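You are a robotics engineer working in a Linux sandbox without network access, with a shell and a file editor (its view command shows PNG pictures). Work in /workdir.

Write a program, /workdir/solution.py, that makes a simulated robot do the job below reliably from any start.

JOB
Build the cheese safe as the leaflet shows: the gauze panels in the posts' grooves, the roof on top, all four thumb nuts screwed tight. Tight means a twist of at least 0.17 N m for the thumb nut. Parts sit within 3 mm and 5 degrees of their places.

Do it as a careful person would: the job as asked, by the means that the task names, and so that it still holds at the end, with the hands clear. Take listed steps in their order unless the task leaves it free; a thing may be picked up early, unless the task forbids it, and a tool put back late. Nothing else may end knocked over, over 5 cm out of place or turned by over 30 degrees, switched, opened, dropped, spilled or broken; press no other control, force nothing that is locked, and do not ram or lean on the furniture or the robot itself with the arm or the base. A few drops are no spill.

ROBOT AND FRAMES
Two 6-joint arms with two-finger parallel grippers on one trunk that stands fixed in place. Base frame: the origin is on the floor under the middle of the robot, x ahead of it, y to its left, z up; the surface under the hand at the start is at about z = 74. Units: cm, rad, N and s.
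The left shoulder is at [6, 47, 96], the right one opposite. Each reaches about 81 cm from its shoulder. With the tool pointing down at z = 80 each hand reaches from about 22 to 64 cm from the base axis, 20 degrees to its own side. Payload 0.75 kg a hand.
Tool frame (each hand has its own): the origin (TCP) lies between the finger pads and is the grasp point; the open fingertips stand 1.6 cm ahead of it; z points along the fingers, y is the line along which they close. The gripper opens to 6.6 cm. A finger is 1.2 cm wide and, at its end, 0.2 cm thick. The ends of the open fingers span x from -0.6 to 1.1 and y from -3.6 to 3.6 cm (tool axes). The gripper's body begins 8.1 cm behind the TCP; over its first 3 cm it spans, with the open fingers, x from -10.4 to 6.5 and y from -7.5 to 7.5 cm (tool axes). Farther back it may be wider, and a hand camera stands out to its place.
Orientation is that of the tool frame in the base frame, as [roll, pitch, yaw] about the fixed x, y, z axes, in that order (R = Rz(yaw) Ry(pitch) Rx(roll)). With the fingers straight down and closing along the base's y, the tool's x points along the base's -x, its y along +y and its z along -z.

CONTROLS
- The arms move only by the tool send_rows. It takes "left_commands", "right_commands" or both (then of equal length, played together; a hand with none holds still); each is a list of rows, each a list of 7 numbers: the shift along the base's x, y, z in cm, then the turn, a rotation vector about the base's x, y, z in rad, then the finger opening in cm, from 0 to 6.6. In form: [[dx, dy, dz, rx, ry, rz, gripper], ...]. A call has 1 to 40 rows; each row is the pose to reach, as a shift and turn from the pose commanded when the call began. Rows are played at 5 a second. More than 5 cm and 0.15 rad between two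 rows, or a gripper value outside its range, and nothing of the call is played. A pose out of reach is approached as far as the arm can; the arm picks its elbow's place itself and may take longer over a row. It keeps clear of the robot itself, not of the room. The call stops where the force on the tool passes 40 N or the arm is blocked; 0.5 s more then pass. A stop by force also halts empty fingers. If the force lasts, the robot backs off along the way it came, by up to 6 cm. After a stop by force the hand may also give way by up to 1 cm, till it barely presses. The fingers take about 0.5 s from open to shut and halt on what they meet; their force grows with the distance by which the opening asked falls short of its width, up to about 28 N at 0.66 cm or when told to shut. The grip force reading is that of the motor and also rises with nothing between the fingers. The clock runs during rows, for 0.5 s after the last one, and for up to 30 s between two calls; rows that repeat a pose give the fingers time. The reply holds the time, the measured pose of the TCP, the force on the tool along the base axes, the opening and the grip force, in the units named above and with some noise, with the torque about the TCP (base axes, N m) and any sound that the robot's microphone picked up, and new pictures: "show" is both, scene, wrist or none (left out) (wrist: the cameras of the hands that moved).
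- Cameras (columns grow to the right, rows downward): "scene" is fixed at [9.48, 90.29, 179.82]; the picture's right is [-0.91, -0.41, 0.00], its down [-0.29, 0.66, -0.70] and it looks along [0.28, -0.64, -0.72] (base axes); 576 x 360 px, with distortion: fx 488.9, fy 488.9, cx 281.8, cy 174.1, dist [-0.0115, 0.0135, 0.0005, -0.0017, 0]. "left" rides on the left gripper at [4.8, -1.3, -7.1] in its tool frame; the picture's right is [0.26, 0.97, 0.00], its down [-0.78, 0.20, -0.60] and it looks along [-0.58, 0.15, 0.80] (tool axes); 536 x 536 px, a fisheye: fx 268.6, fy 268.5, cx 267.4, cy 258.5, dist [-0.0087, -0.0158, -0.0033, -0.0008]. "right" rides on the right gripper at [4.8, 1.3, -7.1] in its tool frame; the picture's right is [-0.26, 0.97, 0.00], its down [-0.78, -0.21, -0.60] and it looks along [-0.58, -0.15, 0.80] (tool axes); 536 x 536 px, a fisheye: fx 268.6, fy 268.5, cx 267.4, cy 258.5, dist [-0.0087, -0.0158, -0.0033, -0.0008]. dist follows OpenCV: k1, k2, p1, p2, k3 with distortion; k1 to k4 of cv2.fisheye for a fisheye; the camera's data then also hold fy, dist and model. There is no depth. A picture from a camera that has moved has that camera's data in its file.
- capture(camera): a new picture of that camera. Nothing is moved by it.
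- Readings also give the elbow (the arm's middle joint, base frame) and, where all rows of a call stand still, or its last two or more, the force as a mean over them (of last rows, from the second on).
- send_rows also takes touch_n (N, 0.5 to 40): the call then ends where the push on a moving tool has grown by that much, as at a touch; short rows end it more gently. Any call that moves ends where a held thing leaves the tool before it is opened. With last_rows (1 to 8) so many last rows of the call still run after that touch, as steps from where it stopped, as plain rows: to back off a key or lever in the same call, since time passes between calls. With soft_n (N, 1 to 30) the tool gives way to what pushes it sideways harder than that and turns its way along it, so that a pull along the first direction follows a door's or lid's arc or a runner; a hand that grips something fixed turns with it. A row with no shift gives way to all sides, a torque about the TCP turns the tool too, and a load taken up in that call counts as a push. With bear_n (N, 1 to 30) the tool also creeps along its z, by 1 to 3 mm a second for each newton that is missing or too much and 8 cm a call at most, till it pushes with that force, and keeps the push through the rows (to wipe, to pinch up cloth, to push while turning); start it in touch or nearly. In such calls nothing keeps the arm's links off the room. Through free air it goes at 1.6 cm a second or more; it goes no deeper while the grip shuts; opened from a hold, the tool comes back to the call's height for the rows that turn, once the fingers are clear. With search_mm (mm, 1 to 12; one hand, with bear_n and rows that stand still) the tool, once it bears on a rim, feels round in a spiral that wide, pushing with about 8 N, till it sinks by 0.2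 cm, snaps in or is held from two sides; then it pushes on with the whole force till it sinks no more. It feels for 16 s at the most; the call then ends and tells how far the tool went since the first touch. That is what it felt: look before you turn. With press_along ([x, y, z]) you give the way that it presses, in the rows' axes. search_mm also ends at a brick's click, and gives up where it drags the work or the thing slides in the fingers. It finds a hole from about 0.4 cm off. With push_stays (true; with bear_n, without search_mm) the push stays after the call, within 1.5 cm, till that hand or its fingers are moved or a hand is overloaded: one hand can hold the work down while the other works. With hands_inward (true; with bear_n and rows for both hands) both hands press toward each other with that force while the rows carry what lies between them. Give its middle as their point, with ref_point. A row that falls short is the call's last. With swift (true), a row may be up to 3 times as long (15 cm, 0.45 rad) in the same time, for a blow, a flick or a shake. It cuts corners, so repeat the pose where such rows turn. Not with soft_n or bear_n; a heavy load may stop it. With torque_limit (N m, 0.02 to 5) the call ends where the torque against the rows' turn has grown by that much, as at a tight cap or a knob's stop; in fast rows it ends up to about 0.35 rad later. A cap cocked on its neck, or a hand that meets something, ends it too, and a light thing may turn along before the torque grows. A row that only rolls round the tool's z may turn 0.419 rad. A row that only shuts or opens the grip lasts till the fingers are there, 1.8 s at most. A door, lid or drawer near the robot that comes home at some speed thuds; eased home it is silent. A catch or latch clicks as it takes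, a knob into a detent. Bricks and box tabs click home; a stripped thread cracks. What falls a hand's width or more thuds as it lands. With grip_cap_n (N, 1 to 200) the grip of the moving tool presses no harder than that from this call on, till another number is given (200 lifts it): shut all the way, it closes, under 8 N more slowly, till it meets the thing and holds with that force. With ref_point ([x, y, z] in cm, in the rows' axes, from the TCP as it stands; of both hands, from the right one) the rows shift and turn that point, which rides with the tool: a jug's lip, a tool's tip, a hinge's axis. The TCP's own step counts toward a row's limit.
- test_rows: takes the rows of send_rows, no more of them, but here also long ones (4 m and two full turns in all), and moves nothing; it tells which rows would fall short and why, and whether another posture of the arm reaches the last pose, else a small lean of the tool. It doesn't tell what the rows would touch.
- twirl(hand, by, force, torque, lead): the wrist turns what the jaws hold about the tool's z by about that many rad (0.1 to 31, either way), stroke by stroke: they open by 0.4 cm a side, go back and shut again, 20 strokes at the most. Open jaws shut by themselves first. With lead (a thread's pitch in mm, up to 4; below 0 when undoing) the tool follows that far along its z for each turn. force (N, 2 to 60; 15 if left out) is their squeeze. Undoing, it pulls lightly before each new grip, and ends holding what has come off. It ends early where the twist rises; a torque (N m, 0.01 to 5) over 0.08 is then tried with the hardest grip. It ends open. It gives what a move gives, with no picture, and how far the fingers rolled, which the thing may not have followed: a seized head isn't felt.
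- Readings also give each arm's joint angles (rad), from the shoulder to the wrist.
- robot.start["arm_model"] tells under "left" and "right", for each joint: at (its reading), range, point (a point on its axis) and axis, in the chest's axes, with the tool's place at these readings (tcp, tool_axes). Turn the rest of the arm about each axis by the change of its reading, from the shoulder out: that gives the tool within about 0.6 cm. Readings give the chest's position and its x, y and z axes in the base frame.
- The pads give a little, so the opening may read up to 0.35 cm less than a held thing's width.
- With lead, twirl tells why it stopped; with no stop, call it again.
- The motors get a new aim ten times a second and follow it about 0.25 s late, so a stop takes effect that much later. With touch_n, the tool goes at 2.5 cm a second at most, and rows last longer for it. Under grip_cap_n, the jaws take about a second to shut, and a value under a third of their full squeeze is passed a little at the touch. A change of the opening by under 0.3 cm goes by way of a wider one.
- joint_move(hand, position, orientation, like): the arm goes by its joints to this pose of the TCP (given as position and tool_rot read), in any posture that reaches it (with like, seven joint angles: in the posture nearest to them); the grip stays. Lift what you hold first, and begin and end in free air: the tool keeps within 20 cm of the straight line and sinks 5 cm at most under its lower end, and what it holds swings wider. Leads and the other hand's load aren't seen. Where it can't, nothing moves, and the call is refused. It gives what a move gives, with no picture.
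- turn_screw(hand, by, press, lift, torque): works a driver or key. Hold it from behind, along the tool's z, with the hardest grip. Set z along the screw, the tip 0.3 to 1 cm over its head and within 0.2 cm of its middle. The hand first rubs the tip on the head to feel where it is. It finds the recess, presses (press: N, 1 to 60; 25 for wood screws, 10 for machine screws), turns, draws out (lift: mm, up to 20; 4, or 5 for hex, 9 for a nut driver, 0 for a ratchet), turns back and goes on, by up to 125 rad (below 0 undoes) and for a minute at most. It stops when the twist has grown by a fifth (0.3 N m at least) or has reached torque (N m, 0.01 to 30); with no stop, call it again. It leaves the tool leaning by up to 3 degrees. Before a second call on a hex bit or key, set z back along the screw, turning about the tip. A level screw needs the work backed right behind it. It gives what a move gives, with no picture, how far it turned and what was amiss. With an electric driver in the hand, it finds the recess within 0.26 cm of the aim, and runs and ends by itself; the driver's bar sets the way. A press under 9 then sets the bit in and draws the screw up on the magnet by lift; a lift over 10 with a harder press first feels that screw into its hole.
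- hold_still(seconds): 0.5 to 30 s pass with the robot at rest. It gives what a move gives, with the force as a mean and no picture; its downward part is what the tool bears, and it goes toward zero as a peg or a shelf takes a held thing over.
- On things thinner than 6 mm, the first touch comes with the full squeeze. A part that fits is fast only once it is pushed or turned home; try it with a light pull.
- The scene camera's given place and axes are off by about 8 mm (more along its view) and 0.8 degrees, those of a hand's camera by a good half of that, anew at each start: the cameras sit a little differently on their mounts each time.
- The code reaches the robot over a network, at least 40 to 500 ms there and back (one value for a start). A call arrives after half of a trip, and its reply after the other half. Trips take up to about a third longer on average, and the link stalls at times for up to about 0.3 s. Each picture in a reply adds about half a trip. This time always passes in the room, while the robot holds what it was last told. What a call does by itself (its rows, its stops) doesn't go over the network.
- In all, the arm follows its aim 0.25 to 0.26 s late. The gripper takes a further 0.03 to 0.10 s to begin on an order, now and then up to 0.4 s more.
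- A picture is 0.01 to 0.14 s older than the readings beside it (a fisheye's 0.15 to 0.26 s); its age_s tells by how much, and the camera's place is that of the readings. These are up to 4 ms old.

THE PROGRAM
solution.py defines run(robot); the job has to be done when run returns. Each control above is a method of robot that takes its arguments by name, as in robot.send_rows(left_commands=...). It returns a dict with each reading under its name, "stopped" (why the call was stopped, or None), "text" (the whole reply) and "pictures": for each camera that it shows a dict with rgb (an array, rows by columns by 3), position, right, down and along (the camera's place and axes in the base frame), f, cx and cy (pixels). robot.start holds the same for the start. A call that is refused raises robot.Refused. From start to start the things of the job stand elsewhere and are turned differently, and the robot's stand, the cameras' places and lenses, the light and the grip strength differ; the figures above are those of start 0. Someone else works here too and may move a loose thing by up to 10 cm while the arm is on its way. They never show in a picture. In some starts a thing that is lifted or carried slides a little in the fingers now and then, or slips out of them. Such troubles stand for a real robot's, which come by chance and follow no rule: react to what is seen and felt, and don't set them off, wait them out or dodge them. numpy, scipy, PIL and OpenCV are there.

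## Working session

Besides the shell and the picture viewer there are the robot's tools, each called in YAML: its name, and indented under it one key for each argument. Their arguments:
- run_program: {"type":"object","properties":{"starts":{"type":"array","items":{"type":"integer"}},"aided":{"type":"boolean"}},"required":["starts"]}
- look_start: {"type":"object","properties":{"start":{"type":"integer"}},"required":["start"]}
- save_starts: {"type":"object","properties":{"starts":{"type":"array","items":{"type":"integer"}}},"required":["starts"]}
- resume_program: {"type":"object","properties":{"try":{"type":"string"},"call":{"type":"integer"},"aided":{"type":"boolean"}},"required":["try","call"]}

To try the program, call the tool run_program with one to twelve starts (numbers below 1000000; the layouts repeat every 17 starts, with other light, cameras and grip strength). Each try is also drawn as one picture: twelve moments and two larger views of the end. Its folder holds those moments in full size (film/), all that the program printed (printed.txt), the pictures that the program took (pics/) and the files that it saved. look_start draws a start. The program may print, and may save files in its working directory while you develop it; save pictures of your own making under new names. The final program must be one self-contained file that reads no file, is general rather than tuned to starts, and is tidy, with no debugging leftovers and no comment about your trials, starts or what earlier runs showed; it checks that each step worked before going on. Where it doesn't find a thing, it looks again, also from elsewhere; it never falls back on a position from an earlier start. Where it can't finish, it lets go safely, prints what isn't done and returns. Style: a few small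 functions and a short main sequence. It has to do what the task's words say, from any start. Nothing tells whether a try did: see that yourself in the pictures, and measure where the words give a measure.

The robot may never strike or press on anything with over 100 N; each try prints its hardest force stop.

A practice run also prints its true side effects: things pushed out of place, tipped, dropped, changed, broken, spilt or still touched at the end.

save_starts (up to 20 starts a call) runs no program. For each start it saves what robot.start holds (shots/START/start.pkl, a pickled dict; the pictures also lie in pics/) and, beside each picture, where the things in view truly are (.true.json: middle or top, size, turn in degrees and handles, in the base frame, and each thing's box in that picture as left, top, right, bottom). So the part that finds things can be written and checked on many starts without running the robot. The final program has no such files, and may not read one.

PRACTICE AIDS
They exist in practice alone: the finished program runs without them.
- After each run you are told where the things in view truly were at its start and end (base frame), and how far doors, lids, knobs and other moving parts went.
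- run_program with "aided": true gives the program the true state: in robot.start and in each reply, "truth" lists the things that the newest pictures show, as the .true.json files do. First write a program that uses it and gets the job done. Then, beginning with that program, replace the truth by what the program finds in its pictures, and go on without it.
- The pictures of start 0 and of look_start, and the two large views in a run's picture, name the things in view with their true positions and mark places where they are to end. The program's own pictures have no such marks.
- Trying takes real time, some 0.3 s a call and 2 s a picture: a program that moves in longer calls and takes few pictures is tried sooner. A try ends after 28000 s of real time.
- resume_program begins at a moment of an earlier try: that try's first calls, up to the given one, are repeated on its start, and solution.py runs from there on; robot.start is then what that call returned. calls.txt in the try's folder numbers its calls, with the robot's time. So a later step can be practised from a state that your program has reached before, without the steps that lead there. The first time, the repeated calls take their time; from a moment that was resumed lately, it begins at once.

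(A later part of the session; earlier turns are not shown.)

run_program:
  starts: [114,110,71,72,102,113,104,109,117,120]
  aided: true

```text
start 114: the program ran to its end; ended at 1021 s after 364 calls; force stops 0; side effects: none; picture: runs/035_start114/film.png
truly, at the start (base frame, cm): cheese safe base middle [40.4, 7.1, 75.0], turned 75.0 degrees; corner post middle [58.8, 41.5, 81.0], turned -89.0 degrees; corner post middle [58.9, 36.0, 81.0], turned -89.0 degrees; corner post middle [59.0, 30.5, 81.0], turned -89.0 degrees; corner post middle [59.1, 25.0, 81.0], turned -89.0 degrees; short gauze panel middle [36.1, 31.9, 79.3], turned -86.0 degrees; long gauze panel middle [40.9, 32.2, 79.3], turned -86.0 degrees; short gauze panel middle [45.6, 32.6, 79.3], turned -86.0 degrees; long gauze panel middle [50.4, 32.9, 79.3], turned -86.0 degrees; cheese safe roof middle [39.8, -32.3, 75.9], turned -113.0 degrees; thumb nut middle [55.3, -19.4, 74.6], turned 174.0 degrees; thumb nut middle [36.2, -14.7, 74.6], turned -25.0 degrees; thumb nut middle [50.5, -14.2, 74.6], turned -123.0 degrees; thumb nut middle [72.4, -25.0, 74.6], turned 24.0 degrees
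truly, at the end (base frame, cm): cheese safe base middle [34.4, 6.1, 75.0], turned 74.0 degrees; corner post middle [38.4, -3.8, 81.1], turned 73.0 degrees; corner post middle [25.9, -0.3, 81.1], turned -18.0 degrees; corner post middle [43.0, 12.5, 81.0], turned 162.0 degrees; corner post middle [30.4, 16.0, 81.1], turned -106.0 degrees; short gauze panel middle [32.2, -2.0, 80.9], turned -15.0 degrees; short gauze panel middle [36.7, 14.3, 80.9], turned -15.0 degrees; long gauze panel middle [28.2, 7.9, 80.8], turned -106.0 degrees; cheese safe roof middle [34.4, 6.1, 87.7], turned -105.0 degrees; thumb nut middle [43.0, 12.5, 87.4], turned 39.0 degrees; thumb nut middle [38.4, -3.8, 87.4], turned -53.0 degrees; thumb nut middle [25.9, -0.3, 87.4], turned 121.0 degrees; thumb nut middle [30.4, 16.0, 87.4], turned -35.0 degrees; panel holder middle [43.2, 32.4, 75.1], turned -86.0 degrees; post holder middle [58.8, 33.3, 75.0], turned -89.0 degrees
A thumb nut is tight, with a twist of about 0.30 N m.
A thumb nut is tight, with a twist of about 0.33 N m.
A thumb nut is tight, with a twist of about 0.31 N m.
A thumb nut is tight, with a twist of about 0.29 N m.
calls 364 clock 1021 real 1482 in calls 1386

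start 110: the program ran to its end; ended at 1103 s after 389 calls; force stops 0; side effects: none; picture: runs/035_start110/film.png
truly, at the start (base frame, cm): cheese safe base middle [40.1, 13.4, 75.0], turned 129.0 degrees; corner post middle [56.8, 57.1, 81.0], turned -102.0 degrees; corner post middle [55.6, 51.8, 81.0], turned -102.0 degrees; corner post middle [54.4, 46.4, 81.0], turned -102.0 degrees; corner post middle [53.2, 41.0, 81.0], turned -102.0 degrees; short gauze panel middle [27.9, 46.0, 79.3], turned -114.0 degrees; long gauze panel middle [32.3, 44.0, 79.3], turned -114.0 degrees; short gauze panel middle [36.6, 42.0, 79.3], turned -114.0 degrees; long gauze panel middle [41.0, 40.0, 79.3], turned -114.0 degrees; cheese safe roof middle [39.1, -21.8, 75.9], turned 68.0 degrees; thumb nut middle [57.0, 19.4, 74.6], turned -141.0 degrees; thumb nut middle [57.8, 13.1, 74.6], turned 76.0 degrees; thumb nut middle [64.9, -27.4, 74.6], turned 179.0 degrees; thumb nut middle [54.2, -6.5, 74.6], turned -173.0 degrees; panel holder middle [34.5, 43.0, 75.1], turned -114.0 degrees; leaflet middle [74.6, 7.0, 87.3], turned -81.0 degrees
truly, at the end (base frame, cm): cheese safe base middle [31.8, 7.4, 75.0], turned 69.0 degrees; corner post middle [34.8, -2.8, 81.0], turned 67.0 degrees; corner post middle [41.0, 13.0, 81.0], turned 156.0 degrees; corner post middle [28.9, 17.6, 81.0], turned -111.0 degrees; corner post middle [22.8, 1.9, 81.1], turned -22.0 degrees; short gauze panel middle [28.8, -0.5, 80.8], turned 159.0 degrees; long gauze panel middle [37.9, 5.1, 80.8], turned 69.0 degrees; short gauze panel middle [34.9, 15.3, 80.8], turned 160.0 degrees; long gauze panel middle [25.8, 9.7, 80.8], turned 69.0 degrees; cheese safe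 roof middle [31.9, 7.4, 87.7], turned 70.0 degrees; thumb nut middle [22.8, 1.9, 87.4], turned -4.0 degrees; thumb nut middle [41.0, 13.0, 87.4], turned -80.0 degrees; thumb nut middle [28.8, 17.6, 87.4], turned -101.0 degrees; thumb nut middle [34.8, -2.8, 87.4], turned 27.0 degrees; panel holder middle [34.5, 43.0, 75.1], turned -114.0 degrees; post holder middle [55.0, 49.1, 75.0], turned -102.0 degrees
A thumb nut is tight, with a twist of about 0.31 N m.
A thumb nut is tight, with a twist of about 0.33 N m.
A thumb nut is tight, with a twist of about 0.28 N m.
A thumb nut is tight, with a twist of about 0.32 N m.
calls 389 clock 1103 real 1683 in calls 1592

start 71: the program ran to its end; ended at 972 s after 330 calls; force stops 0; side effects: none; picture: runs/035_start71/film.png
truly, at the start (base frame, cm): cheese safe base middle [41.9, 4.4, 75.0], turned 35.0 degrees; corner post middle [58.8, 42.5, 81.0], turned -109.0 degrees; corner post middle [57.0, 37.3, 81.0], turned -109.0 degrees; corner post middle [55.2, 32.1, 81.0], turned -109.0 degrees; corner post middle [53.4, 26.9, 81.0], turned -109.0 degrees; short gauze panel middle [29.5, 32.9, 79.3], turned -94.0 degrees; long gauze panel middle [34.3, 32.6, 79.3], turned -94.0 degrees; short gauze panel middle [39.1, 32.3, 79.3], turned -94.0 degrees; long gauze panel middle [43.9, 32.0, 79.3], turned -94.0 degrees; cheese safe roof middle [38.7, -26.2, 75.9], turned -74.0 degrees; thumb nut middle [62.8, -41.6, 74.6], turned 165.0 degrees; thumb nut middle [49.0, -43.8, 74.6], turned 72.0 degrees; thumb nut middle [61.2, -32.5, 74.6], turned -86.0 degrees; thumb nut middle [59.6, -21.7, 74.6], turned -90.0 degrees
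truly, at the end (base frame, cm): cheese safe base middle [35.0, 7.1, 75.0], turned 73.0 degrees; corner post middle [31.4, 17.2, 81.1], turned -111.0 degrees; corner post middle [26.3, 1.0, 81.0], turned -21.0 degrees; corner post middle [38.7, -2.9, 81.1], turned 70.0 degrees; short gauze panel middle [32.5, -1.0, 80.9], turned -17.0 degrees; cheese safe roof middle [35.0, 7.0, 87.7], turned -107.0 degrees; thumb nut middle [31.4, 17.2, 87.4], turned 34.0 degrees; thumb nut middle [26.3, 1.0, 87.4], turned -27.0 degrees; thumb nut middle [43.7, 13.3, 87.4], turned -128.0 degrees; thumb nut middle [38.7, -2.9, 87.4], turned 123.0 degrees; panel holder middle [36.7, 32.4, 75.1], turned -94.0 degrees; post holder middle [56.1, 34.7, 75.0], turned -109.0 degrees
A thumb nut is tight, with a twist of about 0.29 N m.
A thumb nut is tight, with a twist of about 0.33 N m.
A thumb nut is tight, with a twist of about 0.30 N m.
A thumb nut is tight, with a twist of about 0.38 N m.
calls 330 clock 972 real 1398 in calls 1312

start 72: the program ran to its end; ended at 1128 s after 394 calls; force stops 0; side effects: none; picture: runs/035_start72/film.png
truly, at the start (base frame, cm): cheese safe base middle [47.7, 6.4, 75.0], turned 106.0 degrees; corner post middle [62.0, 47.3, 81.0], turned -85.0 degrees; corner post middle [62.5, 41.8, 81.0], turned -85.0 degrees; corner post middle [63.0, 36.4, 81.0], turned -85.0 degrees; corner post middle [63.5, 30.9, 81.0], turned -85.0 degrees; short gauze panel middle [34.7, 36.1, 79.3], turned -101.0 degrees; long gauze panel middle [39.4, 35.1, 79.3], turned -101.0 degrees; short gauze panel middle [44.1, 34.2, 79.3], turned -101.0 degrees; long gauze panel middle [48.8, 33.3, 79.3], turned -101.0 degrees; cheese safe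 roof middle [41.9, -27.6, 75.9], turned -103.0 degrees; thumb nut middle [65.0, -6.4, 74.6], turned -170.0 degrees; thumb nut middle [56.2, -36.2, 74.6], turned 34.0 degrees; thumb nut middle [67.8, -19.7, 74.6], turned -85.0 degrees; thumb nut middle [60.8, -11.2, 74.6], turned 37.0 degrees; panel holder middle [41.8, 34.7, 75.1], turned -101.0 degrees
truly, at the end (base frame, cm): cheese safe base middle [34.8, 7.5, 75.0], turned 76.0 degrees; corner post middle [39.0, -2.4, 81.0], turned 73.0 degrees; corner post middle [26.4, 0.8, 81.0], turned -17.0 degrees; corner post middle [43.1, 14.1, 81.0], turned 163.0 degrees; corner post middle [30.5, 17.3, 81.0], turned -107.0 degrees; short gauze panel middle [32.7, -0.8, 80.8], turned -13.0 degrees; cheese safe roof middle [34.7, 7.5, 87.7], turned -104.0 degrees; thumb nut middle [26.4, 0.8, 87.4], turned 41.0 degrees; thumb nut middle [30.5, 17.3, 87.4], turned 3.0 degrees; thumb nut middle [43.1, 14.1, 87.4], turned -169.0 degrees; thumb nut middle [39.0, -2.4, 87.4], turned -113.0 degrees; panel holder middle [41.8, 34.7, 75.1], turned -101.0 degrees; post holder middle [62.6, 39.3, 75.0], turned -84.0 degrees
A thumb nut is tight, with a twist of about 0.30 N m.
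A thumb nut is tight, with a twist of about 0.31 N m.
A thumb nut is tight, with a twist of about 0.31 N m.
A thumb nut is tight, with a twist of about 0.29 N m.
calls 394 clock 1128 real 1667 in calls 1570

start 102: the program ran to its end; ended at 1269 s after 447 calls; force stops 0; side effects: none; picture: runs/035_start102/film.png
truly, at the start (base frame, cm): cheese safe base middle [55.5, 5.8, 75.0], turned 37.0 degrees; corner post middle [60.2, 42.2, 81.0], turned -70.0 degrees; corner post middle [62.2, 37.1, 81.0], turned -70.0 degrees; corner post middle [64.1, 31.9, 81.0], turned -70.0 degrees; corner post middle [66.0, 26.8, 81.0], turned -70.0 degrees; short gauze panel middle [35.6, 37.7, 79.3], turned -89.0 degrees; long gauze panel middle [40.4, 37.7, 79.3], turned -89.0 degrees; short gauze panel middle [45.2, 37.8, 79.3], turned -89.0 degrees; long gauze panel middle [50.0, 37.9, 79.3], turned -89.0 degrees; cheese safe roof middle [47.3, -25.9, 75.9], turned -89.0 degrees; thumb nut middle [59.4, -44.6, 74.6], turned 158.0 degrees; thumb nut middle [69.2, -36.6, 74.6], turned 56.0 degrees; thumb nut middle [60.8, -26.6, 74.6], turned 90.0 degrees; thumb nut middle [66.4, -17.0, 74.6], turned 175.0 degrees; panel holder middle [42.8, 37.8, 75.1], turned -89.0 degrees; post holder middle [63.1, 34.5, 75.0], turned -70.0 degrees
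truly, at the end (base frame, cm): cheese safe base middle [37.5, 13.6, 75.0], turned 80.0 degrees; corner post middle [42.4, 4.2, 81.0], turned 78.0 degrees; corner post middle [29.6, 6.4, 81.0], turned -13.0 degrees; corner post middle [32.5, 23.1, 81.0], turned -103.0 degrees; short gauze panel middle [36.1, 5.2, 80.8], turned -9.0 degrees; long gauze panel middle [31.1, 14.8, 80.8], turned -100.0 degrees; cheese safe roof middle [37.4, 13.6, 87.7], turned -100.0 degrees; thumb nut middle [32.5, 23.1, 87.4], turned 130.0 degrees; thumb nut middle [45.3, 20.8, 87.4], turned 45.0 degrees; thumb nut middle [29.6, 6.4, 87.4], turned -51.0 degrees; thumb nut middle [42.4, 4.2, 87.4], turned 89.0 degrees; panel holder middle [42.8, 37.8, 75.1], turned -89.0 degrees; post holder middle [62.7, 34.6, 75.0], turned -70.0 degrees
A thumb nut is tight, with a twist of about 0.31 N m.
A thumb nut is tight, with a twist of about 0.28 N m.
A thumb nut is tight, with a twist of about 0.30 N m.
A thumb nut is tight, with a twist of about 0.28 N m.
calls 447 clock 1269 real 1945 in calls 1847

start 113: the program ran to its end; ended at 241 s after 75 calls; force stops 0; side effects: none; picture: runs/035_start113/film.png
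truly, at the start (base frame, cm): cheese safe base middle [33.1, 11.9, 75.0], turned 174.0 degrees; corner post middle [54.6, 52.1, 81.0], turned -102.0 degrees; corner post middle [53.5, 46.7, 81.0], turned -102.0 degrees; corner post middle [52.3, 41.4, 81.0], turned -102.0 degrees; corner post middle [51.1, 36.0, 81.0], turned -102.0 degrees; short gauze panel middle [22.6, 37.4, 79.3], turned -102.0 degrees; long gauze panel middle [27.3, 36.4, 79.3], turned -102.0 degrees; short gauze panel middle [32.0, 35.4, 79.3], turned -102.0 degrees; long gauze panel middle [36.7, 34.5, 79.3], turned -102.0 degrees; cheese safe roof middle [30.1, -26.1, 75.9], turned 81.0 degrees; thumb nut middle [40.7, -3.0, 74.6], turned -129.0 degrees; thumb nut middle [56.9, -23.7, 74.6], turned 16.0 degrees; thumb nut middle [23.4, -4.8, 74.6], turned -63.0 degrees; thumb nut middle [50.5, -11.8, 74.6], turned 115.0 degrees; panel holder middle [29.7, 35.9, 75.1], turned -102.0 degrees; post holder middle [52.9, 44.0, 75.0], turned -102.0 degrees
truly, at the end (base frame, cm): cheese safe base middle [27.7, 12.7, 75.0], turned -134.0 degrees; corner post middle [33.9, -1.5, 80.3], turned 74.0 degrees; corner post middle [53.5, 46.7, 81.0], turned -102.0 degrees; corner post middle [52.3, 41.4, 81.0], turned -102.0 degrees; corner post middle [51.1, 36.0, 81.0], turned -102.0 degrees; short gauze panel middle [20.3, 40.3, 79.3], turned -105.0 degrees; long gauze panel middle [25.0, 39.0, 79.4], turned -105.0 degrees; short gauze panel middle [29.7, 37.7, 79.4], turned -106.0 degrees; long gauze panel middle [34.5, 36.3, 79.3], turned -106.0 degrees; cheese safe roof middle [30.1, -26.1, 75.9], turned 81.0 degrees; thumb nut middle [40.7, -3.0, 74.6], turned -129.0 degrees; thumb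 nut middle [56.9, -23.7, 74.6], turned 16.0 degrees; thumb nut middle [45.0, -25.2, 74.6], turned 144.0 degrees; thumb nut middle [50.5, -11.8, 74.6], turned 115.0 degrees; panel holder middle [27.6, 38.3, 75.1], turned -105.0 degrees; post holder middle [52.9, 44.0, 75.0], turned -102.0 degrees
Stopped, as the post could not be moved. Not done: the posts, the panels, the roof, the thumb nuts.
calls 75 clock 241 real 274 in calls 245

start 104: the program ran to its end; ended at 1226 s after 441 calls; force stops 0; side effects: none; picture: runs/035_start104/film.png
truly, at the start (base frame, cm): cheese safe base middle [38.1, 10.2, 75.0], turned -16.0 degrees; corner post middle [51.6, 45.5, 81.0], turned -92.0 degrees; corner post middle [51.3, 40.0, 81.0], turned -92.0 degrees; corner post middle [51.1, 34.5, 81.0], turned -92.0 degrees; corner post middle [50.8, 29.0, 81.0], turned -92.0 degrees; short gauze panel middle [24.9, 40.2, 79.3], turned -90.0 degrees; long gauze panel middle [29.7, 40.2, 79.3], turned -90.0 degrees; short gauze panel middle [34.5, 40.2, 79.3], turned -90.0 degrees; long gauze panel middle [39.3, 40.2, 79.3], turned -90.0 degrees; cheese safe roof middle [36.5, -17.6, 75.9], turned -89.0 degrees; thumb nut middle [52.7, -17.5, 74.6], turned 102.0 degrees; thumb nut middle [36.2, -32.3, 74.6], turned 156.0 degrees; thumb nut middle [38.6, -38.8, 74.6], turned 55.0 degrees; thumb nut middle [47.3, -39.4, 74.6], turned 52.0 degrees; panel holder middle [32.1, 40.2, 75.1], turned -90.0 degrees; post holder middle [51.2, 37.3, 75.0], turned -92.0 degrees
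truly, at the end (base frame, cm): cheese safe base middle [32.1, 8.0, 75.0], turned -105.0 degrees; corner post middle [36.1, -2.0, 81.1], turned 75.0 degrees; corner post middle [40.7, 14.5, 81.1], turned 163.0 degrees; corner post middle [28.1, 17.9, 81.1], turned -108.0 degrees; corner post middle [23.6, 1.5, 81.0], turned -17.0 degrees; short gauze panel middle [29.9, -0.2, 80.8], turned -16.0 degrees; cheese safe roof middle [32.1, 8.1, 87.7], turned -105.0 degrees; thumb nut middle [36.1, -2.0, 87.4], turned -52.0 degrees; thumb nut middle [23.6, 1.5, 87.4], turned 38.0 degrees; thumb nut middle [40.7, 14.5, 87.4], turned 129.0 degrees; thumb nut middle [28.1, 17.9, 87.4], turned -71.0 degrees; panel holder middle [32.1, 40.2, 75.1], turned -90.0 degrees; post holder middle [51.2, 37.3, 75.0], turned -92.0 degrees
A thumb nut is tight, with a twist of about 0.28 N m.
A thumb nut is tight, with a twist of about 0.27 N m.
A thumb nut is tight, with a twist of about 0.33 N m.
A thumb nut is tight, with a twist of about 0.31 N m.
calls 441 clock 1226 real 1961 in calls 1864

start 109: the program ran to its end; ended at 1202 s after 418 calls; force stops 0; side effects: none; picture: runs/035_start109/film.png
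truly, at the start (base frame, cm): cheese safe base middle [45.8, 17.9, 75.0], turned 120.0 degrees; corner post middle [58.7, 52.5, 81.0], turned -82.0 degrees; corner post middle [59.5, 47.1, 81.0], turned -82.0 degrees; corner post middle [60.3, 41.7, 81.0], turned -82.0 degrees; corner post middle [61.1, 36.2, 81.0], turned -82.0 degrees; short gauze panel middle [31.4, 50.2, 79.3], turned -93.0 degrees; long gauze panel middle [36.2, 49.9, 79.3], turned -93.0 degrees; short gauze panel middle [41.0, 49.7, 79.3], turned -93.0 degrees; long gauze panel middle [45.8, 49.5, 79.3], turned -93.0 degrees; cheese safe roof middle [40.1, -15.7, 75.9], turned -81.0 degrees; thumb nut middle [58.9, -23.2, 74.6], turned -79.0 degrees; thumb nut middle [63.3, 29.8, 74.6], turned 100.0 degrees; thumb nut middle [29.1, 9.5, 74.6], turned -26.0 degrees; thumb nut middle [62.8, -12.4, 74.6], turned 77.0 degrees; panel holder middle [38.6, 49.8, 75.1], turned -93.0 degrees; post holder middle [59.9, 44.4, 75.0], turned -82.0 degrees
truly, at the end (base frame, cm): cheese safe base middle [33.0, 14.1, 75.0], turned 88.0 degrees; corner post middle [39.1, 5.4, 81.1], turned 87.0 degrees; corner post middle [26.2, 5.9, 81.0], turned -5.0 degrees; corner post middle [39.9, 22.3, 81.1], turned 175.0 degrees; corner post middle [26.9, 22.8, 81.0], turned -94.0 degrees; short gauze panel middle [32.7, 5.6, 80.9], turned 178.0 degrees; short gauze panel middle [33.3, 22.6, 80.8], turned 178.0 degrees; long gauze panel middle [26.6, 14.4, 80.8], turned 88.0 degrees; cheese safe roof middle [33.1, 14.0, 87.7], turned -92.0 degrees; thumb nut middle [26.2, 5.9, 87.4], turned 146.0 degrees; thumb nut middle [39.9, 22.3, 87.4], turned -72.0 degrees; thumb nut middle [26.9, 22.8, 87.4], turned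 -162.0 degrees; panel holder middle [38.6, 49.8, 75.1], turned -93.0 degrees; post holder middle [59.8, 44.4, 75.0], turned -81.0 degrees
A thumb nut is tight, with a twist of about 0.34 N m.
A thumb nut is tight, with a twist of about 0.26 N m.
A thumb nut is tight, with a twist of about 0.28 N m.
A thumb nut is tight, with a twist of about 0.29 N m.
calls 418 clock 1201 real 1849 in calls 1753

start 117: the program ran to its end; ended at 1061 s after 376 calls; force stops 0; side effects: none; picture: runs/035_start117/film.png
truly, at the start (base frame, cm): cheese safe base middle [50.1, -5.5, 75.0], turned 8.0 degrees; corner post middle [67.0, 37.5, 81.0], turned -100.0 degrees; corner post middle [66.0, 32.1, 81.0], turned -100.0 degrees; corner post middle [65.1, 26.7, 81.0], turned -100.0 degrees; corner post middle [64.2, 21.2, 81.0], turned -100.0 degrees; short gauze panel middle [38.3, 28.3, 79.3], turned -72.0 degrees; long gauze panel middle [42.9, 29.8, 79.3], turned -72.0 degrees; short gauze panel middle [47.5, 31.2, 79.3], turned -72.0 degrees; long gauze panel middle [52.0, 32.7, 79.3], turned -72.0 degrees; cheese safe roof middle [43.0, -42.2, 75.9], turned 82.0 degrees; thumb nut middle [45.8, -27.1, 74.6], turned 82.0 degrees; thumb nut middle [42.7, -20.5, 74.6], turned -68.0 degrees; thumb nut middle [56.9, -31.9, 74.6], turned -155.0 degrees; thumb nut middle [60.7, -48.2, 74.6], turned -166.0 degrees; seedling dome middle [55.0, 106.0, 76.1], turned -90.0 degrees; basil pot middle [47.0, 109.5, 77.7], turned -90.0 degrees
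truly, at the end (base frame, cm): cheese safe base middle [38.9, 6.7, 75.0], turned 75.0 degrees; corner post middle [30.5, 0.2, 81.1], turned -18.0 degrees; corner post middle [42.9, -3.2, 81.1], turned 72.0 degrees; short gauze panel middle [36.7, -1.5, 80.9], turned -15.0 degrees; cheese safe roof middle [38.9, 6.7, 87.7], turned 75.0 degrees; thumb nut middle [47.4, 13.2, 87.4], turned -37.0 degrees; thumb nut middle [42.9, -3.2, 87.4], turned 139.0 degrees; thumb nut middle [30.5, 0.2, 87.4], turned 93.0 degrees; thumb nut middle [34.9, 16.6, 87.4], turned 172.0 degrees; panel holder middle [45.2, 30.5, 75.1], turned -72.0 degrees
A thumb nut is tight, with a twist of about 0.30 N m.
A thumb nut is tight, with a twist of about 0.33 N m.
A thumb nut is tight, with a twist of about 0.31 N m.
A thumb nut is tight, with a twist of about 0.32 N m.
calls 376 clock 1061 real 1503 in calls 1411

start 120: the program ran to its end; ended at 672 s after 204 calls; force stops 0; side effects: none; picture: runs/035_start120/film.png
truly, at the start (base frame, cm): cheese safe base middle [36.6, 3.5, 75.0], turned -128.0 degrees; corner post middle [51.5, 40.9, 81.0], turned -98.0 degrees; corner post middle [50.7, 35.5, 81.0], turned -98.0 degrees; corner post middle [49.9, 30.0, 81.0], turned -98.0 degrees; corner post middle [49.1, 24.6, 81.0], turned -98.0 degrees; short gauze panel middle [23.8, 34.9, 79.3], turned -101.0 degrees; long gauze panel middle [28.5, 34.0, 79.3], turned -101.0 degrees; short gauze panel middle [33.2, 33.1, 79.3], turned -101.0 degrees; long gauze panel middle [37.9, 32.2, 79.3], turned -101.0 degrees; cheese safe roof middle [37.0, -29.9, 75.9], turned -80.0 degrees; thumb nut middle [31.8, -50.8, 74.6], turned 3.0 degrees; thumb nut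 middle [42.4, -13.5, 74.6], turned 29.0 degrees; thumb nut middle [54.0, 0.6, 74.6], turned -80.0 degrees; thumb nut middle [53.9, -21.3, 74.6], turned -25.0 degrees; panel holder middle [30.9, 33.5, 75.1], turned -101.0 degrees; post holder middle [50.3, 32.8, 75.0], turned -98.0 degrees
truly, at the end (base frame, cm): cheese safe base middle [32.6, 6.6, 75.0], turned -109.0 degrees; corner post middle [41.5, 12.6, 81.0], turned 161.0 degrees; corner post middle [29.1, 16.7, 81.0], turned -109.0 degrees; corner post middle [23.6, 0.6, 81.1], turned -19.0 degrees; corner post middle [36.0, -3.6, 81.0], turned 71.0 degrees; short gauze panel middle [29.8, -1.5, 80.8], turned -19.0 degrees; short gauze panel middle [35.4, 14.6, 80.8], turned -18.0 degrees; long gauze panel middle [26.4, 8.7, 80.8], turned -109.0 degrees; cheese safe roof middle [32.5, 6.6, 87.7], turned -109.0 degrees; thumb nut middle [31.8, -50.8, 74.6], turned 3.0 degrees; thumb nut middle [36.0, -3.6, 87.7], turned -98.0 degrees; thumb nut middle [23.6, 0.6, 87.7], turned 8.0 degrees; thumb nut middle [40.7, 12.1, 88.0], turned -51.0 degrees; panel holder middle [30.9, 33.5, 75.1], turned -101.0 degrees; post holder middle [50.3, 32.8, 75.0], turned -98.0 degrees
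Stopped, as the nut fell and cannot be found. Not done: the thumb nuts.
calls 204 clock 672 real 889 in calls 812
```

```bash
cd /workdir; cut -c1-230 runs/035_start113/trace.txt | head -90
```

```text
c2 t7   view l fing 0.99 
c2 t7   search base 0.86 [1.   0.95]
c2 t7   search post holder 0.68 [0.66 0.52]
c2 t7   view l fing 0.99 (base:1.00/267) LOST() LOST() (post holder:0.65/86 post:0.75/63 post:0.69/53 post:0.60/47 post:0.61/60) (nut:0.72/36) (nut:0.78/46) LOST() LOST()
c3 t10   view l fing 1.00 (base:0.94/33) (post holder:1.00/94 post:0.79/39 post:0.73/44 post:0.76/45 post:0.68/78)
c3 t10   view l fing 1.00 (base:0.94/33) LOST() LOST() (post holder:1.00/94 post:0.79/39 post:0.73/44 post:0.76/45 post:0.68/78) () () LOST() LOST()
c4 t16   view l fing 0.82 (base:0.98/231) (post holder:0.97/110 post:0.62/88 post:0.41/111 post:0.52/81 post:0.59/81)
c4 t16   view l fing 0.82 (base:0.98/231) LOST() LOST() (post holder:0.97/110 post:0.62/88 post:0.41/111 post:0.52/81 post:0.59/81) () () (nut:0.71/41) LOST(nut:0.00/44)
c6 t25   view r fing 1.00 (base:0.98/158) (nut:0.65/48)
c6 t25   search roof 0.74 [0.96 0.91]
c6 t25   view r fing 1.00 (base:0.98/158) LOST() (roof:0.96/164) () () (nut:0.65/48) () (nut:0.82/44)
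c7 t29   view r fing 0.94 LOST() LOST() (nut:0.88/49) (nut:0.83/47)
c7 t29   view r fing 0.94 () LOST() () () () () (nut:0.88/49) (nut:0.83/47)
c8 t34   view r fing 0.88 (roof:0.87/145)
c8 t34   view r fing 0.88 (base:1.00/162) LOST() (roof:0.87/145) (post holder:0.88/41 post:0.34/32 post:0.50/26 post:0.58/33 post:0.49/45) () () () ()
c10 t43   view l fing 0.98 LOST() (post holder:1.00/83 post:0.58/113 post:0.30/115 post:0.22/89 post:0.59/111)
c10 t43   view l fing 0.98 () LOST() () (post holder:1.00/83 post:0.58/113 post:0.30/115 post:0.22/89 post:0.59/111) () () () ()
c11 t47   view l fing 0.96 (base:0.93/268) (post holder:0.91/75 post:0.00/1 post:0.44/9 post:0.73/62 post:0.66/74)
c11 t47   search panel holder 0.67 [0.62 0.43]
c11 t47   view l fing 0.96 (base:0.93/268) (panel holder:1.00/101 panel:0.45/121 panel:0.56/157 panel:0.49/127 panel:0.60/76) (roof:0.95/99) (post holder:0.91/75 post:0.00/1 post:0.44/9 post:0.73/62 post:0.66/74) () () () ()
c11 t47 STATE 11
c11 t47 site [31.29+9.15j] [64.39] 17.14 850.83 edge 21.00 [0.06 0.   0.   0.  ] [0. 0. 0. 0.]
c11 t47 route nut 2.24 right lean 15.00 [ 45. -25.  74.] True
c13 t59   view r fing 0.56 (base:0.62/164) (roof:1.00/69) (nut:0.79/84)
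c15 t62 pick nut right [0.09 0.07 0.08|-4 -3 0] 2.24
c17 t72   view r fing 0.75 LOST() (roof:0.72/186) (nut:0.76/95)
c17 t72 at nut [0.05 0.06 1.55|10 -13 3] 1.57 in hand [ 0.17 -0.03  2.04] lean 14 0.76 2.24 [3.3, 1.8, 4.6]
c17 t72    true nut [([44.8, -25.3, 76.5], 144.0, 1)] post [] roof [([30.1, -26.1, 75.9], 81.0, 0)]
c18 t75   view r fing 0.70 LOST() (roof:0.59/198) (nut:0.76/95)
c18 t75 at nut [0.12 0.04 -0.09|-4 -5 -1] -0.09 in hand [ 0.16 -0.03  2.03] lean 14 0.76 2.24 [-4.8, -2.6, 4.2]
c18 t75    true nut [([45.0, -25.2, 74.8], 144.0, 1)] post [] roof [([30.1, -26.1, 75.9], 81.0, 0)]
c20 t78   view r fing 1.00 LOST() (roof:0.99/149) (nut:0.63/86)
c20 t78 placed [0.00 -0.03 -0.00|0 0 -2618] 0.63 86
c20 t78    true nut [([45.0, -25.2, 74.6], 144.0, 0)] post [] roof [([30.1, -26.1, 75.9], 81.0, 0)]
c20 t78 site [30.14+8.06j] [74.1] 14.78 831.07 edge 21.00 [0. 0. 0. 0.] [0. 0. 0. 0.]
c20 t78 slide 0.70 0.00 left [10.02 -6.62  0.8 ]
c22 t88   view l fing 0.92 (base:0.99/230) LOST() (roof:0.99/69) (nut:0.91/35)
c23 t91 in [0.05 -0.01 -0.02|-1 1 3]
c25 t98   view l fing 0.88 LOST(base:0.00/195) (post holder:0.87/23) LOST(panel holder:0.00/29)
c25 t98 slid [0.45 0.38 -0.05|-3 -14 -39] [0.45 0.38 0.00|0 0 -39] 2.16 [11.9, -9.4, -7.4]
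c26 t101   view l fing 0.86 LOST(base:0.00/194) (post holder:0.90/21) LOST(panel holder:0.00/36)
c26 t101 slid [0.18 0.13 0.05|8 -4 -3] [0.18 0.13 0.00|0 0 -3] 2.17 [5.0, -0.9, -6.6]
c29 t108   search base 0.29 [0.18 0.13]
c29 t108   view l fing 0.78 LOST(base:0.00/339) (post holder:0.87/104 post:0.49/41 post:0.56/41 post:0.69/48 post:0.62/73) LOST(panel holder:0.00/81 panel:0.00/1 panel:0.00/97)
c29 t108 site [30.06+8.26j] [73.91] 13.58 13.58 edge 21.00 [0.02 0.   0.   0.  ] [0. 0. 0. 0.]
c29 t108 STATE 29
c29 t108 route post 1.81 left lean 12.00 [33.95 -1.71 76.01] True
c30 t114   view l fing 0.99 (post holder:1.00/62 post:0.72/242 post:0.70/176) LOST()
c32 t117 pick post left [-0.06 0.01 0.01|-1 -1 -5] 2.30
c34 t128   search base 0.22 [0.09 0.02]
c34 t128   view l fing 0.99 LOST(base:0.00/263) (post:0.61/351) (roof:0.89/54) (nut:0.70/47)
c34 t128 at post [0.02 -0.02 3.00|7 -4 -15] 3.00 in hand [-0.29  0.01  8.66] lean 12 0.61 2.30 [2.6, -4.0, 5.0]
c35 t131   view l fing 1.00 LOST(base:0.00/186) (post:0.53/358) (roof:0.88/43) (nut:0.84/45)
c35 t131 at post [-0.07 0.04 0.28|-0 18 -10] 0.29 in hand [-0.29  0.02  8.67] lean 11 0.53 2.30 [1.2, -1.9, 4.3]
c36 t134   view l fing 1.00 LOST(base:0.00/197) (post:0.52/349) (roof:0.78/36) (nut:0.76/49)
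c36 t134 at post [0.03 0.05 -0.42|1 5 -1] -0.42 in hand [-0.28  0.02  8.67] lean 11 0.52 2.30 [-0.4, 2.0, 4.3]
c38 t138   search base 0.23 [ 0.06 -0.01]
c38 t138   view l fing 0.90 LOST(base:0.00/275 post:0.00/97) (roof:0.98/178) (nut:0.77/48)
c38 t138 placed [0.00 0.00 0.00|0 0 0] 0.00 97
c39 t141   view l fing 0.82 LOST(base:0.00/153 post:0.00/177) (roof:0.99/164) (nut:0.75/44)
c39 t141 placed [0.00 0.00 0.00|0 0 0] 0.00 177
c39 t141 SLIPPED
c40 t143   view l fing 0.65 LOST(base:0.00/163) (roof:0.99/198) (nut:0.80/45)
c40 t143 route post 0.18 right lean 0.00 [33.92 -1.54 76.  ] True
c42 t153   search base 0.21 [0.03 0.05]
c42 t153   view r fing 0.95 LOST(base:0.00/276 post:0.00/132) (roof:0.93/27) (nut:0.68/50)
c42 t153 MOVED post [0.01 0.01 0.00|-0 0 0]
c43 t156   search base 0.20 [0.09 0.03]
c43 t156   view r fing 0.96 LOST(base:0.00/217 post:0.00/95) (roof:0.69/108) (nut:0.78/50)
c45 t164   view l fing 1.00 (post holder:0.65/88 post:0.70/50 post:0.69/48 post:0.56/71) LOST(panel holder:0.00/95 panel:0.00/33 panel:0.00/110 panel:0.00/103)
c45 t164   search base 0.50 [0.64 0.57]
c45 t164   search panel holder 0.26 [0.72 0.56]
c45 t164   view l fing 1.00 (base:0.98/194 post:0.07/126) (panel holder:0.99/99 panel:0.00/109 panel:0.50/78) (roof:0.91/75) (post holder:0.65/88 post:0.70/50 post:0.69/48 post:0.56/71) () () () ()
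c45 t164 route post 0.25 left lean 0.00 [26.48  2.15 76.  ] True
c46 t168   search base 0.40 [0.65 0.93]
c46 t168   view l fing 0.99 (base:0.98/307) (roof:0.95/20)
c46 t168 MOVED post [13.42 15.82 -0.50|34 70 3140]
c47 t172   view l fing 0.98 (base:0.90/261 post:0.11/47) (roof:0.78/36)
c47 t172 route post 0.03 left lean 0.00 [29.05 23.44 76.  ] True
c48 t175   view l fing 1.00 (base:0.71/312 post:0.27/190) (post holder:0.89/70 post:0.93/28 post:0.74/43 post:0.75/4) (panel holder:0.98/106 panel:0.04/46 panel:0.17/103 panel:0.85/168)
c50 t179 pick post left [-0.03 -0.01 -0.02|3 -0 5] 0.00
c52 t183   search base 0.43 [0.62 0.79]
c52 t183   view l fing 0.99 (base:0.82/255) (post holder:0.94/93 post:0.74/66 post:0.74/72 post:0.49/39) (panel holder:0.57/102 panel:0.38/21 panel:0.03/116 panel:0.14/108 panel:0.68/152)
c52 t183 route post 0.02 left lean 0.00 [29.08 23.39 76.  ] True
c53 t186   search base 0.20 [0.53 0.7 ]
c53 t186   view l fing 1.00 (base:0.80/362) (post holder:0.87/67 post:0.96/25 post:0.62/45 post:0.25/8) (panel holder:0.97/104 panel:0.05/43 panel:0.15/101 panel:0.89/158)
c55 t191 pick post left [-0.00 -0.04 0.00|2 -1 2] 0.00
c57 t195   search base 0.43 [0.63 0.77]
c57 t195   view l fing 1.00 (base:0.82/254) (post holder:0.95/93 post:0.73/66 post:0.73/71 post:0.54/37) (panel holder:0.56/102 panel:0.41/22 panel:0.03/120 panel:0.13/115 panel:0.62/152)
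c57 t195 route post 0.02 left lean 0.00 [29.09 23.4  75.99] True
```

```bash
cd /workdir; tail -62 runs/035_start120/trace.txt | cut -c1-260
```

```text
c164 t533   view r fing 0.99 (roof:0.95/112 nut:0.73/81 nut:0.52/44) LOST()
c164 t533 placed [-0.03 -0.15 -0.32|0 -0 0] 0.73 81
c164 t533    true nut [([23.7, 0.6, 87.7], 5.0, 0)] post [([23.7, 0.6, 81.0], -21.0, 0)] roof [([32.6, 6.5, 87.7], -109.0, 0)]
c164 t533 STATE 164
c164 t533 route nut 24.42 right lean 15.00 [26.24  5.01 86.86] False
c165 t540   view r fing 0.96 LOST() (nut:0.71/82)
c167 t543 pick nut right [0.06 0.04 0.04|-2 -2 4] 2.37
c169 t550   view r fing 0.98 (post:0.50/12 roof:0.97/158 nut:0.58/143 nut:0.35/37) (post holder:0.81/16) LOST() (nut:0.77/99)
c169 t550 at nut [-0.32 0.03 1.29|-1 -14 2] 1.31 in hand [-0.29 -0.15  2.24] lean 16 0.77 2.37 [2.1, 3.2, 5.0]
c169 t550    true nut [([26.3, 5.2, 88.8], 16.0, 1)] post [] roof [([32.6, 6.5, 87.7], -109.0, 0)]
c170 t553   view r fing 0.94 (base:1.00/20 post:0.42/12 roof:0.91/164 nut:0.60/160 nut:0.21/29) LOST() LOST() (nut:0.76/78)
c170 t553 at nut [0.05 -0.01 -0.10|-2 4 0] -0.09 in hand [-0.27 -0.14  2.24] lean 16 0.76 2.37 [2.1, 4.3, 6.1]
c170 t553    true nut [([26.2, 4.8, 87.4], 15.0, 1)] post [] roof [([32.6, 6.5, 87.7], -109.0, 0)]
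c172 t558   view r fing 0.92 (base:1.00/47 post:0.70/10 roof:0.98/184 nut:0.79/75 nut:0.57/87 nut:0.43/49) (post holder:0.92/51) (panel holder:0.89/44)
c172 t558 placed [0.17 -0.01 -0.00|0 -0 2618] 0.79 75
c172 t558    true nut [([26.2, 4.8, 87.4], 15.0, 0)] post [] roof [([32.6, 6.5, 87.7], -109.0, 0)]
c172 t558 route nut 8.16 left lean 0.00 [41.41 12.39 87.42] True
c174 t568   view l fing 0.73 (roof:0.98/123 nut:0.72/87 nut:0.53/53) LOST() LOST()
c176 t571 pick nut left [-0.07 0.01 -0.01|-3 -4 4] 2.37
c178 t577   view l fing 0.98 (roof:1.00/61) (post holder:0.98/117) (panel holder:0.58/60) (nut:0.67/115)
c178 t577 at nut [-0.06 -0.03 1.29|10 -5 -1] 1.30 in hand [0.02 0.06 2.1 ] lean 1 0.67 2.37 [0.9, -1.1, 5.4]
c178 t577    true nut [([41.3, 12.4, 89.5], 76.0, 0)] post [([41.5, 12.5, 81.0], 161.0, 0)] roof [([32.6, 6.5, 87.7], -109.0, 0)]
c179 t580   view l fing 0.91 (roof:0.97/76) (post holder:0.99/111) (panel holder:0.70/46) (nut:0.53/113)
c179 t580 at nut [-0.16 -0.17 -0.30|4 3 3] -0.29 in hand [0.02 0.06 2.07] lean 1 0.53 2.35 [7.9, -8.0, 14.0]
c179 t580    true nut [([41.5, 12.2, 88.0], 74.0, 2)] post [([41.6, 12.5, 81.1], 161.0, 1)] roof [([32.6, 6.5, 87.7], -110.0, 0)]
c180 t582 stroke 2.78 tz 0.00 roll 2.834 lead6 -17 gap 2.35 gf 25.10 tool [-0.04  0.07  2.07] [2.6, -2.2, 8.1] nut ([41.6, 11.9, 88.0], 24.0) roof [([33.2, 6.3, 87.9], -110.0, 1)]
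c182 t586   view l fing 1.00 (base:0.41/111 post:0.20/10 roof:0.62/173 nut:0.48/46 nut:0.23/77) (post holder:0.99/93) (panel holder:0.93/67)
c182 t586 placed [-0.00 0.12 -0.10|-0 0 524] 0.23 77
c182 t586    true nut [([40.6, 12.0, 87.7], -76.0, 19)] post [([41.5, 12.5, 81.0], 161.0, 0)] roof [([32.5, 6.5, 87.7], -109.0, 0)]
c183 t593   search base 0.25 [0.58 0.46]
c183 t593   view l fing 1.00 (roof:1.00/78 nut:0.00/87) (post holder:0.83/124) (panel holder:0.70/70)
c185 t602 TWIST [] 2.78
c187 t606   view l fing 1.00 (post:0.42/12 post:0.75/4 roof:0.96/107 nut:0.00/7) (post holder:0.66/134) (panel holder:0.54/63)
c188 t607   view l fing 1.00 (post:0.42/12 post:0.50/4 roof:0.95/107 nut:0.00/7) (post holder:0.66/134) (panel holder:0.49/63)
c188 t607   view l fing 1.00 (post:0.42/12 post:0.50/4 roof:0.95/107 nut:0.00/7) (panel holder:0.49/63) (roof:0.95/107) (post holder:0.66/134) (nut:0.00/7) () LOST(nut:0.15/42) ()
c189 t610   view l fing 0.99 (post:0.50/12 post:0.60/10 roof:0.89/158 nut:0.60/45) (post holder:0.67/130) (panel holder:0.95/111)
c189 t610   view l fing 0.99 (post:0.50/12 post:0.60/10 roof:0.89/158 nut:0.60/45) (panel holder:0.95/111) (roof:0.89/158) (post holder:0.67/130) () (nut:0.60/45) LOST(nut:0.15/42) ()
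c190 t613   view l fing 1.00 LOST() (post holder:0.93/114) (panel holder:0.57/54)
c190 t613   view l fing 1.00 () (panel holder:0.57/54) () (post holder:0.93/114) () () LOST(nut:0.15/42) ()
c191 t619   view l fing 0.77 (base:0.70/69 post:0.44/32 post:0.59/41 panel:0.42/33 roof:0.76/143 nut:0.74/38 nut:0.52/42) (post holder:0.70/122) (panel holder:0.78/146)
c191 t619   view l fing 0.77 (base:0.70/69 post:0.44/32 post:0.59/41 panel:0.42/33 roof:0.76/143 nut:0.74/38 nut:0.52/42) (panel holder:0.78/146) (roof:0.76/143) (post holder:0.70/122) (nut:0.74/38) (nut:0.52/42) LOST(nut:0.15/42) ()
c193 t627   view r fing 0.94 (base:0.49/74 post:0.72/18 post:0.00/30 panel:0.39/46 roof:0.96/94 nut:0.51/49)
c193 t627   view r fing 0.94 (base:0.49/74 post:0.72/18 post:0.00/30 panel:0.39/46 roof:0.96/94 nut:0.51/49) (panel holder:1.00/15) (roof:0.96/94) () () (nut:0.51/49) LOST(nut:0.15/42) ()
c194 t630   view r fing 0.98 LOST()
c194 t630   view r fing 0.98 () () () () () () LOST(nut:0.15/42) ()
c195 t636   view r fing 1.00 (nut:0.87/47)
c195 t636   view r fing 1.00 (base:0.64/92 post:0.42/24 post:0.71/7 post:0.29/21 post:0.27/22 panel:0.50/50 panel:0.27/30 roof:0.70/128 nut:0.74/42 nut:0.84/38) () (roof:0.70/128) (post holder:1.00/45) (nut:0.74/42) (nut:0.84/38) LOST(nut:0.15/42) (nut:0.87/47
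c197 t644   view l fing 0.98 (post holder:0.98/96) LOST()
c197 t644   search panel holder 0.20 [0.87 0.82]
c197 t644   view l fing 0.98 () (panel holder:0.87/52) () (post holder:0.98/96) () () LOST(nut:0.15/45) ()
c198 t648   view l fing 0.78 (base:0.64/92 post:0.15/26 post:0.38/32 roof:0.74/155 nut:0.78/18 nut:0.55/42) (post holder:0.94/35) LOST(panel holder:0.00/151)
c198 t648   search panel holder 0.93 [0.98 0.93]
c198 t648   view l fing 0.78 (base:0.64/92 post:0.15/26 post:0.38/32 roof:0.74/155 nut:0.78/18 nut:0.55/42) (panel holder:0.98/122) (roof:0.74/155) (post holder:0.94/35) (nut:0.78/18) (nut:0.55/42) LOST(nut:0.15/45) ()
c199 t652   view l fing 0.90 (roof:1.00/79 nut:0.42/50) LOST() LOST()
c199 t652   search post holder 0.26 [0.06 0.01]
c199 t652   view l fing 0.90 (roof:1.00/79 nut:0.42/50) () (roof:1.00/79) (post holder:0.00/63) () (nut:0.42/50) LOST(nut:0.15/45) ()
c201 t660   view r fing 0.98 
c201 t660   view r fing 0.98 () () () () () () LOST(nut:0.15/45) ()
c202 t664   view r fing 1.00 (base:0.63/35 post:0.25/8 post:0.00/30 panel:0.50/22 roof:0.88/64 nut:0.73/44)
c202 t664   view r fing 1.00 (base:0.63/35 post:0.25/8 post:0.00/30 panel:0.50/22 roof:0.88/64 nut:0.73/44) () (roof:0.88/64) (post holder:0.80/50) () (nut:0.73/44) LOST(nut:0.15/45) ()
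c203 t668   view r fing 0.99 (post:0.50/10 roof:0.86/79 nut:0.54/24) (post holder:0.73/78)
c203 t668   view r fing 0.99 (post:0.50/10 roof:0.86/79 nut:0.54/24) (panel holder:0.98/45) (roof:0.86/79) (post holder:0.73/78) () (nut:0.54/24) LOST(nut:0.15/39) ()
```

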